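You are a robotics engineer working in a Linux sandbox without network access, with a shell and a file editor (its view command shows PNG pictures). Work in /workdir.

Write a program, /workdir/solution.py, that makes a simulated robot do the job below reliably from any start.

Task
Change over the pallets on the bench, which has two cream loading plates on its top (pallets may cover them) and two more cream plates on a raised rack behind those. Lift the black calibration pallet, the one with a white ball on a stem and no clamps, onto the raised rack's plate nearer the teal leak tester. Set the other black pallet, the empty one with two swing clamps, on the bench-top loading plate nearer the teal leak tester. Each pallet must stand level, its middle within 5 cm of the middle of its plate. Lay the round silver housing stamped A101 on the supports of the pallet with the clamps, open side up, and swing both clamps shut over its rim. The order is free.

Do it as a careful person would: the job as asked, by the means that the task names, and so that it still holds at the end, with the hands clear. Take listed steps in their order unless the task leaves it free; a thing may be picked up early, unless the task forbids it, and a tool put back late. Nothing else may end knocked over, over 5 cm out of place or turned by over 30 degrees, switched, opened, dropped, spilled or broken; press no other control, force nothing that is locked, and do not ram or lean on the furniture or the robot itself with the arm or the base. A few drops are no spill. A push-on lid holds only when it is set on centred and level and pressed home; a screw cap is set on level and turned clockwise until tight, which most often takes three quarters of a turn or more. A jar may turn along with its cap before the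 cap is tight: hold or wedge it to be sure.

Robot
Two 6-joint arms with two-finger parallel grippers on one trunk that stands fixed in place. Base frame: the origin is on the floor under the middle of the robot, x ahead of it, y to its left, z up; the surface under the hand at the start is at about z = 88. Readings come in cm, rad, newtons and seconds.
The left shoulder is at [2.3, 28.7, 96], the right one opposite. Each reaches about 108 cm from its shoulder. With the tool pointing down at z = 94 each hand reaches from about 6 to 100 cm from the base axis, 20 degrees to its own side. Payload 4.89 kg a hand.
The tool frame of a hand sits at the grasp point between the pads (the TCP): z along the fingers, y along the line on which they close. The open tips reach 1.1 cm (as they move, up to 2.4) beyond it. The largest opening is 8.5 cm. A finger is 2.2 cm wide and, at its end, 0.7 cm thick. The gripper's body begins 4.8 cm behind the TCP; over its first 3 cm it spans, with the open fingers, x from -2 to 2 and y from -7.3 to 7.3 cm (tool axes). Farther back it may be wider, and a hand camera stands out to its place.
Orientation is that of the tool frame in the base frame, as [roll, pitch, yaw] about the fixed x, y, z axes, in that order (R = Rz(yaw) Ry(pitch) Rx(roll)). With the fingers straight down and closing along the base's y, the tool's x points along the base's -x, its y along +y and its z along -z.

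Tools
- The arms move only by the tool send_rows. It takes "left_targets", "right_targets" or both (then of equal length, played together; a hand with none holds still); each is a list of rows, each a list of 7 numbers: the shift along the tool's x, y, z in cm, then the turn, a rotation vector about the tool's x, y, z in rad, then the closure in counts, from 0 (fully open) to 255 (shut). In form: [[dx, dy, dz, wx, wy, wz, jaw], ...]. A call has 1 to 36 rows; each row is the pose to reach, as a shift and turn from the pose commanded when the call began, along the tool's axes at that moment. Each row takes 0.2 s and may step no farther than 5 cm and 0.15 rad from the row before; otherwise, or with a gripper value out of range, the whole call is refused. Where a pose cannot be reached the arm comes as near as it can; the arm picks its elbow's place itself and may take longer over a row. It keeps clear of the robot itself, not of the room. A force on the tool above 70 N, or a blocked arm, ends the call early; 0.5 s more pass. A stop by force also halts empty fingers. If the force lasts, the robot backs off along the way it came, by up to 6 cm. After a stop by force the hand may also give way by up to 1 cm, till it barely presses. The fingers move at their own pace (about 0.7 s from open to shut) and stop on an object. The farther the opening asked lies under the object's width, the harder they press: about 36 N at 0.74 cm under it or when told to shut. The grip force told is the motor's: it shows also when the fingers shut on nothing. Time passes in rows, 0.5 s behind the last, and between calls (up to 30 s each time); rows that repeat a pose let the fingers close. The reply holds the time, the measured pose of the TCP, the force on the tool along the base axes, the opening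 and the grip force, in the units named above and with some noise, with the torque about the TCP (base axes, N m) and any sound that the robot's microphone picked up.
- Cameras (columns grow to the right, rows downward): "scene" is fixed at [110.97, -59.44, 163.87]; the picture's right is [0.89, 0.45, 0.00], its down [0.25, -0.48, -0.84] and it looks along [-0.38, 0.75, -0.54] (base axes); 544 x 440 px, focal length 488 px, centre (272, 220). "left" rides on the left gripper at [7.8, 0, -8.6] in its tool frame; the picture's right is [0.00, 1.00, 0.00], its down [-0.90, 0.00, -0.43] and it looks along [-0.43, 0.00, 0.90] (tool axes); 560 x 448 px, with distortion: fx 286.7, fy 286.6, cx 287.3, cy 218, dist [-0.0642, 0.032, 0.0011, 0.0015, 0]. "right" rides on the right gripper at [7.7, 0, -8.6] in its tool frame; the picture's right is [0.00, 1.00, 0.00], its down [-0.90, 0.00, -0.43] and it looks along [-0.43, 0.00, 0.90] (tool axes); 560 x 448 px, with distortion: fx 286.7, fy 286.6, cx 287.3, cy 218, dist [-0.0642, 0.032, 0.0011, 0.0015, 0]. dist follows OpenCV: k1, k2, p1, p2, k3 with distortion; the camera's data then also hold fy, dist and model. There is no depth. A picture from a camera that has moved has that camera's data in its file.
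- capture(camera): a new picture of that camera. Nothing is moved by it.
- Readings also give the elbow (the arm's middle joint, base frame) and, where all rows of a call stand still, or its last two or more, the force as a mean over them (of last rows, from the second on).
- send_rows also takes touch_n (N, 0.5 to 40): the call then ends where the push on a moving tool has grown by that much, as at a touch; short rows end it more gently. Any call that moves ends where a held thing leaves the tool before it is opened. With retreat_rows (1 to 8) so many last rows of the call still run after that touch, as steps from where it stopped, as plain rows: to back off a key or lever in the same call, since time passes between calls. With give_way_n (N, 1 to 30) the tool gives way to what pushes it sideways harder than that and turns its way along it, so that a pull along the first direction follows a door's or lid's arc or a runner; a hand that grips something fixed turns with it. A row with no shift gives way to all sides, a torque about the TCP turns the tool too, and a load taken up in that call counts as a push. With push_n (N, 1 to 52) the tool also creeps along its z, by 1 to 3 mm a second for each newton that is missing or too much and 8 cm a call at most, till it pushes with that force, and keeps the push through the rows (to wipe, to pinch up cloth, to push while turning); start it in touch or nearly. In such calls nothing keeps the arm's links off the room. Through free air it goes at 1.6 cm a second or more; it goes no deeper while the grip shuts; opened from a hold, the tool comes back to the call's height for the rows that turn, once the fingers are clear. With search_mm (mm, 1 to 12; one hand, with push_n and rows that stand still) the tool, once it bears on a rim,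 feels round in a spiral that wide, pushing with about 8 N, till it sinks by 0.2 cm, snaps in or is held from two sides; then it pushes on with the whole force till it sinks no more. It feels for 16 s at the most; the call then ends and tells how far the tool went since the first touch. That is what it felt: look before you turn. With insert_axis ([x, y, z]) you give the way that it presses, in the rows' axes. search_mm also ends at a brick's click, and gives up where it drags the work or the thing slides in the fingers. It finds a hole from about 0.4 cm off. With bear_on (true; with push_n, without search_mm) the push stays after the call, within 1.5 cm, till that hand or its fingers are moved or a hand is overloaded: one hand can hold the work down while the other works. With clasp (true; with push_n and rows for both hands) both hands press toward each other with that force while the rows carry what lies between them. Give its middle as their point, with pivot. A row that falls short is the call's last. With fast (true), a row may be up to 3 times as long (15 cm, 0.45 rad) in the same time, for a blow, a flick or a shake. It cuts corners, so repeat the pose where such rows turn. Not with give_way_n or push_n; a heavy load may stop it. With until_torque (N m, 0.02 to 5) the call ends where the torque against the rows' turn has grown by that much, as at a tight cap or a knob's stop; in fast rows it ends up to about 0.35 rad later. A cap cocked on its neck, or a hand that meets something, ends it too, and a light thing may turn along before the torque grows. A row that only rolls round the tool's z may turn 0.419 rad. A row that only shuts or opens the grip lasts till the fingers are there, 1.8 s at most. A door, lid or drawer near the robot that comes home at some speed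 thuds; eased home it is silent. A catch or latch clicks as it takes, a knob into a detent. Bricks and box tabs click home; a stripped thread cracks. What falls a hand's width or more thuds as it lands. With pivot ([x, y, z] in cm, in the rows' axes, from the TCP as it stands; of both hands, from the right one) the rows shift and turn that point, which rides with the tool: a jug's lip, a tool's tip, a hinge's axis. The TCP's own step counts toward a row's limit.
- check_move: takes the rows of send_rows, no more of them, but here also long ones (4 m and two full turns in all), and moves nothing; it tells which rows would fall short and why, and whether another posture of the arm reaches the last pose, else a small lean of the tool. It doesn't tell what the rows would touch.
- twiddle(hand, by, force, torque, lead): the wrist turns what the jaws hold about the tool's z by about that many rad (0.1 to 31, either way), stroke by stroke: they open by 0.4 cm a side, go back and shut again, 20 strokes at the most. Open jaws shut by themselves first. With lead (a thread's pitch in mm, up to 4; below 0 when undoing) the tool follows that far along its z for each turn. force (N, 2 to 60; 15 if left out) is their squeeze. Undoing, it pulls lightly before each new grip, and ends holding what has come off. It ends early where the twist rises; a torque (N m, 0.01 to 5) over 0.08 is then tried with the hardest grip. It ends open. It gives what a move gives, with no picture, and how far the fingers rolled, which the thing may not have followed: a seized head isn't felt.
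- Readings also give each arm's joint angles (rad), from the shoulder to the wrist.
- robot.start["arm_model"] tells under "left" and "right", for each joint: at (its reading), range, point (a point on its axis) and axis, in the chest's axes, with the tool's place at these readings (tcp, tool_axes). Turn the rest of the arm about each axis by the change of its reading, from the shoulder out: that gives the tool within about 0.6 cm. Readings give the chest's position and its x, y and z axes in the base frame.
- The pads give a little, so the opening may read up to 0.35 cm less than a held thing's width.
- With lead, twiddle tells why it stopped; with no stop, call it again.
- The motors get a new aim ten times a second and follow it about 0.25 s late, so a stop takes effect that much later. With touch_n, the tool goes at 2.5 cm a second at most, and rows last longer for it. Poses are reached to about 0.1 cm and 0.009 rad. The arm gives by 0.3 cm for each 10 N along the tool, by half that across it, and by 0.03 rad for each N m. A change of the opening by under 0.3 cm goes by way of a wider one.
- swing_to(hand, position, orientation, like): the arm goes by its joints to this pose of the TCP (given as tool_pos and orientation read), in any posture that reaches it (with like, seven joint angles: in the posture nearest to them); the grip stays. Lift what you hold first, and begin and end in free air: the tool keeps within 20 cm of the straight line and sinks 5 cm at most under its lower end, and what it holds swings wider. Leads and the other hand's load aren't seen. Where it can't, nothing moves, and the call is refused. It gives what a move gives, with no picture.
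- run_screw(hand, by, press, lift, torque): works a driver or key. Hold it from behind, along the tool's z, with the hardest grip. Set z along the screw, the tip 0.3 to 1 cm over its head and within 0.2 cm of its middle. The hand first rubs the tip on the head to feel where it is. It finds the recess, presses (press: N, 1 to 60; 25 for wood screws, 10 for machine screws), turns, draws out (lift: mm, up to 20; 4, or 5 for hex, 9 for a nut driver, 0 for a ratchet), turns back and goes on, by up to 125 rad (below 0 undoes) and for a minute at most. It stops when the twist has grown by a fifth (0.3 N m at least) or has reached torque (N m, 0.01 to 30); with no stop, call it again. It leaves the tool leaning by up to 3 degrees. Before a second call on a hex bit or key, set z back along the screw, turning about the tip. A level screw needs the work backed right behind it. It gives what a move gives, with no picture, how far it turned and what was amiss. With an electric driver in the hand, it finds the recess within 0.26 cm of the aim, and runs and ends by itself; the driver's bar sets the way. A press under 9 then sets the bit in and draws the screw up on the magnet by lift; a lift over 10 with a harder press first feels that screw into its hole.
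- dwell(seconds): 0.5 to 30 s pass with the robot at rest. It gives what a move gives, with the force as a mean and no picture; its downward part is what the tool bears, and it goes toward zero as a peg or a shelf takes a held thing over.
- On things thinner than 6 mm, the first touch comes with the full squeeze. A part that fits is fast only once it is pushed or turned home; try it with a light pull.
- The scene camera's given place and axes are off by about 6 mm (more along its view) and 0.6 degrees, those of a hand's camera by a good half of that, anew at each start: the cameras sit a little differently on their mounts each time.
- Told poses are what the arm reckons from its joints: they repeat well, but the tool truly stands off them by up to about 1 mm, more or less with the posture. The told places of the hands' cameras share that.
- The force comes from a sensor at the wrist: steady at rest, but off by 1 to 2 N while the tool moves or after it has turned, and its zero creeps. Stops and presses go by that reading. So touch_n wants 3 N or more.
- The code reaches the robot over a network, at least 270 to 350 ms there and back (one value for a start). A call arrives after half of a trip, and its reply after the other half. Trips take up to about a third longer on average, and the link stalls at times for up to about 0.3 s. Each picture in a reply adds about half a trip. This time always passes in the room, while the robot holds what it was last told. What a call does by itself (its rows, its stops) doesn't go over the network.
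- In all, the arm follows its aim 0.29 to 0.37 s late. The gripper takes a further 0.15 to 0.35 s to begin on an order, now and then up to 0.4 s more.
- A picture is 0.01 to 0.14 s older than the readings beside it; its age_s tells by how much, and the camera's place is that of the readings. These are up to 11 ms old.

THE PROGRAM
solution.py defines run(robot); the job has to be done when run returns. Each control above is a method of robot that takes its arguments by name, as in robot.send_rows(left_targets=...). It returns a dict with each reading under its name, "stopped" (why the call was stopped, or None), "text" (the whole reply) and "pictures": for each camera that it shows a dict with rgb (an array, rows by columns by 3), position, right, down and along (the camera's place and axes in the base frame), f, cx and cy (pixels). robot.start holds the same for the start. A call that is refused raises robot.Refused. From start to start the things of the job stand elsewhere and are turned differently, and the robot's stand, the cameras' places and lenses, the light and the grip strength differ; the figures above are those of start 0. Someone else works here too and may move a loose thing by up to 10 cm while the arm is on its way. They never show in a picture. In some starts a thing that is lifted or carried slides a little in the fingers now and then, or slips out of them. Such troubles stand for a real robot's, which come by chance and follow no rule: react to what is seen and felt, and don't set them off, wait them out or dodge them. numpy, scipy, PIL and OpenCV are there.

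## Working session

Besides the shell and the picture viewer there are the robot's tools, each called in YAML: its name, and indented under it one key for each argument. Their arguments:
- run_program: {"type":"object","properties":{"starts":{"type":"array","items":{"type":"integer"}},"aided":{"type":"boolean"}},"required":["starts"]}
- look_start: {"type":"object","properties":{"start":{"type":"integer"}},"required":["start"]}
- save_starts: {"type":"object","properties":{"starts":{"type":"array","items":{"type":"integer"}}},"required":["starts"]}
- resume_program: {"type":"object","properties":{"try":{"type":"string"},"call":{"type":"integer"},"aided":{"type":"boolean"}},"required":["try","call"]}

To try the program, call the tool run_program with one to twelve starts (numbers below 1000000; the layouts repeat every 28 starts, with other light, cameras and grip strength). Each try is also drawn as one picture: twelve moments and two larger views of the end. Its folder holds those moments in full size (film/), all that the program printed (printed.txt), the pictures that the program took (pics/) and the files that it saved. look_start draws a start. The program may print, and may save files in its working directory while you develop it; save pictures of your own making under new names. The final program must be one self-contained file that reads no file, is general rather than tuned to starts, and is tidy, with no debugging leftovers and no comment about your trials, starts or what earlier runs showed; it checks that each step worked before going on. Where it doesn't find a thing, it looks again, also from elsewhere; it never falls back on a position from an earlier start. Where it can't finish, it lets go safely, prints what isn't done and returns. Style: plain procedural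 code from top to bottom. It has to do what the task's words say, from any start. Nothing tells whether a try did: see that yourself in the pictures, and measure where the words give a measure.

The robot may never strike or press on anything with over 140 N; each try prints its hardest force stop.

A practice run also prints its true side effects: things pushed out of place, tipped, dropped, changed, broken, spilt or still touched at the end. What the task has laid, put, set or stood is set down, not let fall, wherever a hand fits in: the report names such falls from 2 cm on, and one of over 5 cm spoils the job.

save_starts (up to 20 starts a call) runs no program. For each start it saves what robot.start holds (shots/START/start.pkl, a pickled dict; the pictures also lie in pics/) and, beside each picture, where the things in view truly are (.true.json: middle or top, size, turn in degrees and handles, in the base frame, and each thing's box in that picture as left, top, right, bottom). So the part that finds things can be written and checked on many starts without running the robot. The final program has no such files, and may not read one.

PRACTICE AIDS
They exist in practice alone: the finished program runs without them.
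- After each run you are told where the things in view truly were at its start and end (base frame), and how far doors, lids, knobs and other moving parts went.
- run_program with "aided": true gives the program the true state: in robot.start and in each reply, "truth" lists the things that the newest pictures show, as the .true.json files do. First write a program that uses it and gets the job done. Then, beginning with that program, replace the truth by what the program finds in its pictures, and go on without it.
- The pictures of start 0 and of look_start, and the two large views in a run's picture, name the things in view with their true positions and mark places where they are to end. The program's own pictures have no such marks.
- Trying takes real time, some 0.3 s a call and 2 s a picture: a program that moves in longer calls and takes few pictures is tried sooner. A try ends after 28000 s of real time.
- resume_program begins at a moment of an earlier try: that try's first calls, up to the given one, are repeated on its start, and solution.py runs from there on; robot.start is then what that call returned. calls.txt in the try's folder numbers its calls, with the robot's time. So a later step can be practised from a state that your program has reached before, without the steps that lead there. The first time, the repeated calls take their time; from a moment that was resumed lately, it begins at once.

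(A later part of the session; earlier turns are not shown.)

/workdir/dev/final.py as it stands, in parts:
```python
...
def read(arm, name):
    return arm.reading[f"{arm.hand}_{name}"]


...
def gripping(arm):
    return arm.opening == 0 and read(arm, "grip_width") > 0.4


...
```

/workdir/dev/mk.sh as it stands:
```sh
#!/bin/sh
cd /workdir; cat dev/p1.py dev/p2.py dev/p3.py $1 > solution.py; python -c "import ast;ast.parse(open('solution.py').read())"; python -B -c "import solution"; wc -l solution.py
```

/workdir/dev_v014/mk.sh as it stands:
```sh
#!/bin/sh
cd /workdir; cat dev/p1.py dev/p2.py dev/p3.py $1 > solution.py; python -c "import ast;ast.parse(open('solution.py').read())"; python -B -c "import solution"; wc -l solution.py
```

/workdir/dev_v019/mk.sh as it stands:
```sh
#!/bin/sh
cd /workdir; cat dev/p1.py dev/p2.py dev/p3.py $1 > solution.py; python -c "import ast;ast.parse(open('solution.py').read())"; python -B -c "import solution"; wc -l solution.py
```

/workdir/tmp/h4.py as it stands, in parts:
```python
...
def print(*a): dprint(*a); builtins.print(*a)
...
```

```bash
cd /workdir; dev/mk.sh; for k in 41 12; do echo == $k; grep -B1 -A4 FAKE runs/024_start$k/log.txt | grep -v pic | sed 's/stopped in row \([0-9]*\) (left hand): the/STOP\1/; s/  */ /g' | cut -c1-135; done
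```

```text
817 solution.py
== 41
 t107.6 [ 70.34 22.64 98.39 -19.86 -34.89 0.03] F[-0.2, 0.9, 24.2] T[-0.16, -0.51, 0.05] w0.96 g37.8 stops so far: 1, the hardest at 70
FAKE settle
 t115.0 [ 70.34 22.64 95.23 -19.8 -34.84 -0.09] F[0.0, 2.6, 24.9] T[-0.2, -0.45, -0.02] w0.96 g38.3 stops so far: 1, the hardest at 70 
 t117.4 [ 70.4 22.63 95.14 -19.69 -34.89 -0.26] F[0.1, 0.5, 0.4] T[-0.05, 0.03, -0.07] w4.03 g0.1 stops so far: 1, the hardest at 70 N
 t123.4 [ 64.12 24.85 103.91 -19.69 -32.72 -0.38] F[0.4, -0.2, 0.0] T[0.04, 0.04, 0.0] w4.03 g0.0 stops so far: 1, the hardest at 70 N
--
 t176.6 [102.44 22.59 110.06 -20.09 -35.7 0.49] F[0.4, 0.3, -20.2] T[-0.02, -0.35, -0.04] w0.96 g37.9 stops so far: 1, the hardest at 7
FAKE settle
 t181.0 [102.48 22.65 109.38 -19.4 -35.58 -0.09] F[3.3, -1.9, -19.5] T[-0.06, -0.57, 0.0] w0.96 g37.6 STOP18 force on the tool changed 
 t184.4 [102.38 22.66 109.52 -19.4 -35.7 -0.09] F[-0.2, -0.6, 0.1] T[0.07, 0.01, 0.04] w4.03 g0.1 stops so far: 1, the hardest at 70 N
 t190.4 [ 95.78 25. 119.26 -19.4 -35.64 -0.09] F[0.1, 0.0, 0.0] T[0.02, 0.02, -0.01] w4.03 g0.0 stops so far: 1, the hardest at 70 N
--
 t253.3 [ 69.29 22.59 97.55 -89.59 -0.4 7.88] F[-0.1, 0.2, -24.6] T[-0.02, -0.33, -0.01] w7.92 g37.5 stops so far: 1, the hardest at 70
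FAKE settle
 t258.6 [ 70.49 22.6 95.81 -89.7 0.52 -0.21] F[-0.3, -0.1, -24.5] T[0.0, -0.43, 0.0] w7.92 g37.7 STOP22 force on the tool changed by as
 t260.7 [ 70.39 22.49 95.78 -89.7 0.57 -0.09] F[0.1, -0.3, -0.4] T[0.03, 0.01, 0.02] w8.51 g0.1 stops so far: 1, the hardest at 70 N
 t266.7 [ 70.39 22.45 107.77 -89.7 0.57 -0.09] F[0.2, 0.1, 0.3] T[-0.03, 0.02, -0.01] w8.51 g0.1 stops so far: 1, the hardest at 70 N
--
 t364.4 [ 62.24 27.33 100.95 60.02 0.23 -10.06] F[0.6, -0.4, -5.1] T[0.31, 0.54, 0.02] w0.99 g37.9 stops so far: 1, the hardest at 70 N
FAKE settle
 t367.3 [ 62.22 27.32 100.36 59.68 0.52 -10.12] F[0.0, 0.7, -5.5] T[0.2, 0.47, -0.01] w0.99 g37.7 STOP10 force on the tool changed by a
 t369.5 [ 62.2 27.23 100.44 59.68 0.52 -10.23] F[-0.1, 0.3, -0.1] T[-0.04, -0.01, -0.02] w3.96 g0.0 stops so far: 1, the hardest at 70 
 t375.5 [ 60.48 28.41 112.22 59.68 0.52 -10.12] F[-0.3, 0.1, 0.0] T[-0.02, -0.04, -0.01] w3.96 g0.0 stops so far: 1, the hardest at 70 
--
 t397.8 [ 79.48 30.57 103.45 -135.6 0.29 0.32] F[10.0, 1.0, 0.0] T[-0.22, 0.59, 0.09] w1.19 g38.0 stops so far: 1, the hardest at 70 N
FAKE swing
 t399.3 [ 79.48 30.56 103.45 -138.69 0.17 0.09] F[1.1, -1.0, -0.1] T[0.13, 0.08, 0.22] w1.19 g38.1 STOP4 torque grew by the amount aske
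 t401.3 [ 79.48 30.56 103.45 -139.09 0.17 0.09] F[0.2, -0.8, -0.3] T[0.11, 0.05, 0.01] w4.03 g0.1 stops so far: 1, the hardest at 70 N
 t403.3 [ 79.45 30.57 109.47 -139.09 0.17 0.09] F[0.1, 0.0, -0.1] T[0.02, 0.03, 0.01] w4.03 g0.0 stops so far: 1, the hardest at 70 N
 t409.3 [ 61.6 14.43 109.37 -45.58 -0.11 0.32] F[-4.9, -2.4, 0.2] T[0.33, -0.7, -0.01] w4.03 g0.1 stops so far: 1, the hardest at 70 N
--
 t418.6 [ 61.56 14.47 103.36 -91.19 -0.06 -0.21] F[3.5, -2.5, 0.2] T[-0.11, 0.47, 0.11] w1.19 g37.8 stops so far: 1, the hardest at 70 
FAKE swing
 t422.2 [ 61.54 14.51 103.35 -138.98 -0.17 -0.09] F[1.9, 1.1, 0.3] T[-0.09, 0.27, 0.23] w1.19 g37.8 STOP14 torque grew by the amount as
 t424.5 [ 61.54 14.51 103.36 -139.43 -0.23 -0.09] F[1.9, 0.7, 0.1] T[-0.11, 0.26, 0.01] w4.03 g0.1 stops so far: 1, the hardest at 70 N
 t426.4 [ 61.52 14.54 109.31 -139.43 -0.11 -0.09] F[2.2, 0.4, -0.2] T[-0.06, 0.32, 0.0] w4.03 g0.0 stops so far: 1, the hardest at 70 N
 t432.9 [ 70.44 22.52 116.69 -39.85 -0.23 0.09] F[-3.8, -1.5, -0.3] T[0.18, -0.57, -0.03] w8.51 g0.1 stops so far: 1, the hardest at 70
== 12
 t101.3 [ 97.17 22.75 110.54 -16.59 -34.21 0.09] F[-0.4, 0.4, -21.1] T[-0.06, -0.49, -0.01] w0.97 g19.7 
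FAKE settle
 t106.0 [ 97.22 22.71 109.93 -16.02 -34.78 -0.02] F[-0.5, -2.0, -18.8] T[0.11, -0.36, 0.09] w0.97 g19.5 STOP19 force on the tool change
 t109.0 [ 97.24 22.63 109.84 -16.31 -35.01 0.38] F[0.7, -0.1, -0.6] T[0.0, 0.05, -0.02] w4.05 g0.0 
 t115.0 [ 90.58 24.53 119.67 -16.31 -35.01 0.38] F[-0.2, 0.0, 0.1] T[0.01, -0.01, 0.0] w4.05 g0.1 
--
 t175.7 [ 64.42 22.43 97.75 -89.19 0.29 7.88] F[0.6, 0.3, -24.1] T[-0.06, -0.21, -0.01] w7.91 g19.3 
FAKE settle
 t181.0 [ 65.46 22.43 95.89 -89.3 0.52 -0.38] F[-0.8, -0.7, -23.7] T[0.07, -0.29, 0.01] w7.91 g19.6 STOP22 force on the tool changed by
 t183.0 [ 65.45 22.36 95.91 -89.3 0.52 -0.32] F[-0.1, 0.3, -1.5] T[-0.03, -0.02, -0.02] w8.53 g0.1 
 t189.0 [ 65.45 22.27 107.93 -89.3 0.52 -0.32] F[0.2, -0.4, -0.4] T[0.05, 0.03, 0.0] w8.53 g0.0 
--
 t285.4 [ 57.18 27.27 100.52 59.68 0.69 -15.39] F[-0.5, 0.3, -5.8] T[0.23, 0.38, 0.02] w1.19 g20.7 
FAKE settle
 t288.8 [ 57.17 27.34 99.77 59.68 0.69 -15.33] F[-0.1, -0.3, -5.3] T[0.32, 0.41, 0.04] w1.19 g19.8 STOP12 force on the tool changed by 
 t291.0 [ 57.18 27.33 99.77 59.68 0.69 -15.39] F[0.4, -0.8, 0.5] T[0.11, 0.08, 0.02] w3.97 g0.1 
 t297.0 [ 54.52 29. 111.37 59.68 0.69 -15.39] F[-0.6, 0.3, -1.6] T[-0.06, -0.14, 0.0] w4.0 g0.1 
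--
 t319.3 [ 74.49 30.62 103.35 -136.97 0.11 0.38] F[7.4, -6.5, -3.5] T[0.9, 0.27, 0.0] w1.19 g19.9 
FAKE swing
 t321.5 [ 74.41 30.6 103.35 -142.01 0. 0.09] F[7.3, -0.6, 0.8] T[0.29, -0.18, 0.5] w1.35 g19.7 
 t324.2 [ 74.41 30.59 103.34 -142.07 -0.11 0.09] F[-0.5, -0.7, 0.4] T[0.09, -0.07, -0.01] w4.05 g0.0 
 t326.2 [ 74.24 30.59 109.44 -142.99 -0.11 -0.38] F[0.1, -0.7, -0.8] T[0.11, 0.01, 0.0] w4.08 g0.1 
 t332.6 [ 56.76 14.38 109.48 -45.53 -0.23 -0.09] F[-2.0, 5.6, 3.0] T[-0.88, -0.2, 0.08] w4.08 g0.0 
--
 t341.8 [ 56.58 14.41 103.4 -90.91 0. -0.09] F[2.3, -2.3, -0.3] T[0.4, 0.25, 0.01] w1.19 g19.8 
FAKE swing
 t346.2 [ 56.55 14.48 103.43 -141.67 -0.11 -0.03] F[-4.3, -3.2, -1.2] T[0.67, 0.1, 0.45] w1.32 g19.7 
 t348.6 [ 56.55 14.48 103.43 -141.5 -0.11 -0.03] F[0.1, -3.7, -1.8] T[0.57, -0.02, -0.03] w4.05 g0.2 
 t350.7 [ 56.7 14.47 109.41 -142.53 -0.11 -0.02] F[0.5, -3.2, -1.9] T[0.5, 0.04, -0.04] w4.05 g0.0 
 t357.4 [ 65.48 22.53 116.71 -39.63 -0.4 0.32] F[-2.5, 2.3, 0.1] T[-0.39, -0.3, 0.05] w8.48 g0.0 
```

```bash
cd /workdir; sed 's/stopped in row \([0-9]*\) (left hand): the/STOP\1/; s/stops so far.*//; s/err \[[^]]*\]//; s/  */ /g' runs/024_start41/log.txt | sed -n '/pic11 /,/t176/p' | cut -c1-175
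```

```text
 pic11 fit calib [70.5 22.54 89.34 0.23 0.17 -0.14] s0.95 true [67.8, 22.5, 95.3] -90.0 0
 t67.4 [ 70.36 22.57 97.47 -19.69 -34.61 -0.32] F[-1.7, -2.0, -0.3] T[0.02, -0.08, 0.01] w1.16 g36.7 
 pic12 fit calib [70.52 22.53 89.34 0.25 0.2 -0.11] s0.97 true [67.9, 22.5, 95.3] -90.0 0
 t69.9 [ 70.38 22.65 98.97 -19.92 -35.12 0.02] F[0.4, -0.2, -19.6] T[0.03, -0.43, 0.03] w1.16 g36.3 
 pic13 fit calib [70.6 22.63 90.76 0.19 -0.33 0.02] s0.95 true [67.9, 22.6, 96.7] -90.0 1
 t72.5 [ 70.23 22.7 101.47 -19.69 -34.32 -0.21] F[0.3, 1.1, -0.2] T[-0.01, -0.03, 0.01] w2.01 g0.3 STOP5 force on the tool passed its limit at 70 
 pic14 fit calib [70.87 22.38 91.62 0.03 0.14 -9.2 ] s0.68 true [69.6, 22.1, 96.1] -90.0 3
 t78.3 [ 70.39 22.54 100.87 -20.14 -34.38 0.72] F[2.5, 0.4, -2.4] T[-0.07, 0.08, -0.01] w0.96 g37.4 STOP4 force on the tool changed by as much as w 
 pic15 fit calib [71.4 22.11 91.16 -1.58 1.2 -7.05] s0.74 true [69.8, 22.0, 96.1] -92.0 2
 t84.1 [ 70.44 22.52 100.92 -20.6 -34.21 1.52] F[3.6, -0.2, -6.8] T[0.0, 0.16, 0.01] w0.96 g38.3 STOP4 force on the tool changed by as much as w 
 pic16 fit calib [72.51 21.96 90.09 -2.93 0.12 0.54] s0.97 true [69.8, 22.0, 96.1] -93.0 1
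 t88.9 [ 70.3 22.5 100.96 -20.72 -34.32 1.81] F[2.5, 0.1, -9.0] T[0.08, 0.31, 0.03] w0.96 g37.7 STOP4 force on the tool changed by as much as w 
 pic17 fit calib [72.4 21.98 90.08 -3.49 0.2 0.75] s0.97 true [69.7, 22.0, 96.1] -94.0 1
 t93.6 [ 70.3 22.49 101. -20.32 -34.32 1.98] F[3.1, 0.4, -8.4] T[0.02, 0.2, -0.01] w0.96 g37.6 STOP4 force on the tool changed by as much as w 
 pic18 fit calib [72.41 21.96 90.08 -3.62 0.19 0.6 ] s0.97 true [69.8, 22.0, 96.1] -94.0 1
 t98.2 [ 70.29 22.5 101.01 -20.03 -33.98 1.7 ] F[2.3, 0.2, -8.6] T[0.08, 0.14, 0.04] w0.96 g37.8 STOP4 force on the tool changed by as much as w 
 pic19 fit calib [72.43 21.97 90.06 -3.73 0.19 0.39] s0.97 true [69.8, 22.1, 96.1] -94.0 1
Trying again: the calibration pallet does not follow the hand.
 t103.3 [ 70.29 22.68 100.52 -20.2 -37.3 0.49] F[1.6, 0.3, 25.0] T[-0.14, -0.47, 0.04] w0.96 g37.9 
 t105.3 [ 70.32 22.68 98.95 -19.92 -34.89 -0.21] F[-0.3, 0.9, 23.5] T[-0.25, -0.54, 0.0] w0.96 g37.7 
 t107.6 [ 70.34 22.64 98.39 -19.86 -34.89 0.03] F[-0.2, 0.9, 24.2] T[-0.16, -0.51, 0.05] w0.96 g37.8 
FAKE settle
 t115.0 [ 70.34 22.64 95.23 -19.8 -34.84 -0.09] F[0.0, 2.6, 24.9] T[-0.2, -0.45, -0.02] w0.96 g38.3 
 t117.4 [ 70.4 22.63 95.14 -19.69 -34.89 -0.26] F[0.1, 0.5, 0.4] T[-0.05, 0.03, -0.07] w4.03 g0.1 
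 t123.4 [ 64.12 24.85 103.91 -19.69 -32.72 -0.38] F[0.4, -0.2, 0.0] T[0.04, 0.04, 0.0] w4.03 g0.0 
 pic20 fit calib [72.46 21.95 90.04 -4.05 0.19 -0.11] s0.93 true [69.8, 22.1, 96.1] -94.0 0
 t125.8 [ 64.17 24.86 109.03 -19.69 -32.72 -0.38] F[-0.1, -0.3, -0.3] T[0.03, -0.04, 0.02] w4.03 g0.0 
 t127.7 [ 66.02 24.9 108.02 -23.87 -34.66 -0.21] F[0.4, -0.1, 0.5] T[0.03, 0.1, -0.02] w4.03 g0.1 
 pic21 fit calib [72.39 21.95 90.08 -4.06 0.26 -0.07] s0.93 true [69.8, 22.1, 96.1] -94.0 0
 t132.7 [ 70.15 22.94 101.47 -23.87 -34.66 -0.21] F[-0.3, 0.7, -0.1] T[-0.09, -0.06, -0.06] w4.03 g0.0 
 pic22 fit calib [72.4 21.94 90.08 -4.02 0.17 -0.11] s0.97 true [69.8, 22.1, 96.1] -94.0 0
 t136.0 [ 72.15 22.03 98.3 -23.58 -35.29 -0.61] F[-0.1, 0.1, -0.2] T[-0.01, -0.02, 0.0] w4.03 g0.0 
 pic23 fit calib [72.41 21.94 90.07 -4.02 0.19 -0.15] s0.97 true [69.8, 22.1, 96.1] -94.0 0
 t138.8 [ 72.14 22.03 98.29 -23.98 -35.52 0.02] F[-0.9, -1.4, 0.0] T[0.15, -0.17, 0.02] w0.96 g37.8 
 pic24 fit calib [72.41 21.94 90.1 -3.94 0.21 -0.15] s0.97 true [69.8, 22.1, 96.1] -94.0 0
 t141.6 [ 72.28 22.06 99.65 -23.81 -35.29 -0.32] F[0.9, 0.0, -20.6] T[-0.04, -0.31, -0.03] w0.96 g37.8 
 pic25 fit calib [72.44 21.92 91.51 -3.93 0.54 -0.26] s0.94 true [69.8, 22.1, 97.5] -94.0 0
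 t144.5 [ 70.17 22.47 99.75 -20.32 -35.81 0.09] F[-0.4, 0.1, -20.3] T[0.02, -0.44, 0.01] w0.96 g37.8 
 pic26 fit calib [70.08 22.41 91.93 -0.14 -0.07 -3.26] s0.83 true [67.8, 22.4, 97.5] -90.0 0
 t152.2 [ 70.52 22. 111.46 -22.09 -34.61 4.1 ] F[-0.1, -0.6, -20.5] T[0.01, -0.41, 0.03] w0.96 g37.4 
 pic27 fit calib [ 70.79 22.48 103.35 0.05 0.1 3.43] s0.95 true [68.2, 22.0, 109.3] -90.0 3
 t167.8 [102.57 22.7 111.76 -19.51 -35.98 0.32] F[-0.1, 0.0, -20.0] T[0.04, -0.39, -0.01] w0.96 g37.7 
 pic28 fit calib [102.97 22.64 103.49 0.75 0.01 0.12] s0.91 true [100.3, 22.5, 109.4] -89.0 0
 t171.3 [102.17 22.66 110.6 -19.69 -35.7 -0.21] F[0.4, 0.0, -20.7] T[0.01, -0.44, 0.01] w0.96 g37.7 
 pic29 fit calib [102.46 22.54 102.4 0.22 -0.02 -0.37] s0.97 true [99.8, 22.5, 108.4] -90.0 0
 t173.6 [102.49 22.68 110.61 -20.09 -35.7 0.49] F[-0.4, 0.2, -20.8] T[0.0, -0.47, 0.0] w0.96 g37.5 
 pic30 fit calib [102.81 22.66 102.43 0.2 -0.21 0.21] s0.95 true [100.1, 22.6, 108.4] -90.0 0
 t176.6 [102.44 22.59 110.06 -20.09 -35.7 0.49] F[0.4, 0.3, -20.2] T[-0.02, -0.35, -0.04] w0.96 g37.9 
```

```bash
cd /workdir; python - <<'EOF'
def sub(path, old, new):
    s=open(path).read(); assert s.count(old)==1,(path,old,s.count(old)); open(path,'w').write(s.replace(old,new))
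sub('dev/p2.py','''read(arm, "grip_width") > 0.4
''','''read(arm, "grip_width") > 0.4 and read(arm, "grip_force") > 5
''')
EOF
python - <<'EOF'
import glob,re
low=[]
for f in glob.glob('/workdir/runs/*/log.txt'):
    for l in open(f):
        m=re.search(r' w(\d+\.\d+) g(\d+\.\d+)',l)
        if m and (0.4<float(m[1])<1.9 or 7.5<float(m[1])<8.2) and float(m[2])<15: low.append((f,l[:150]))
print(len(low)); [print(*x) for x in low[:10]]
EOF
dev/mk.sh; awk 'length > 100' solution.py; cp solution.py dev/final.py
```

```text
2
/workdir/runs/012_start15/log.txt    t386.0 [ 63.33  -2.23  99.3  -89.42  -0.17  -2.27] F[2.6, -0.4, -15.9] T[0.01, 0.84, 0.04] w7.72 g14.9 stopped in row 6 (left hand): the force on t
/workdir/runs/012_start15/log.txt    t432.9 [ 62.57  -2.38 100.46 -90.62  -0.29  -8.4 ] F[15.2, -0.5, 5.6] T[0.11, -0.89, 0.04] w0.56 g7.8 stopped in row 5 (left hand): the force on th
817 solution.py
```

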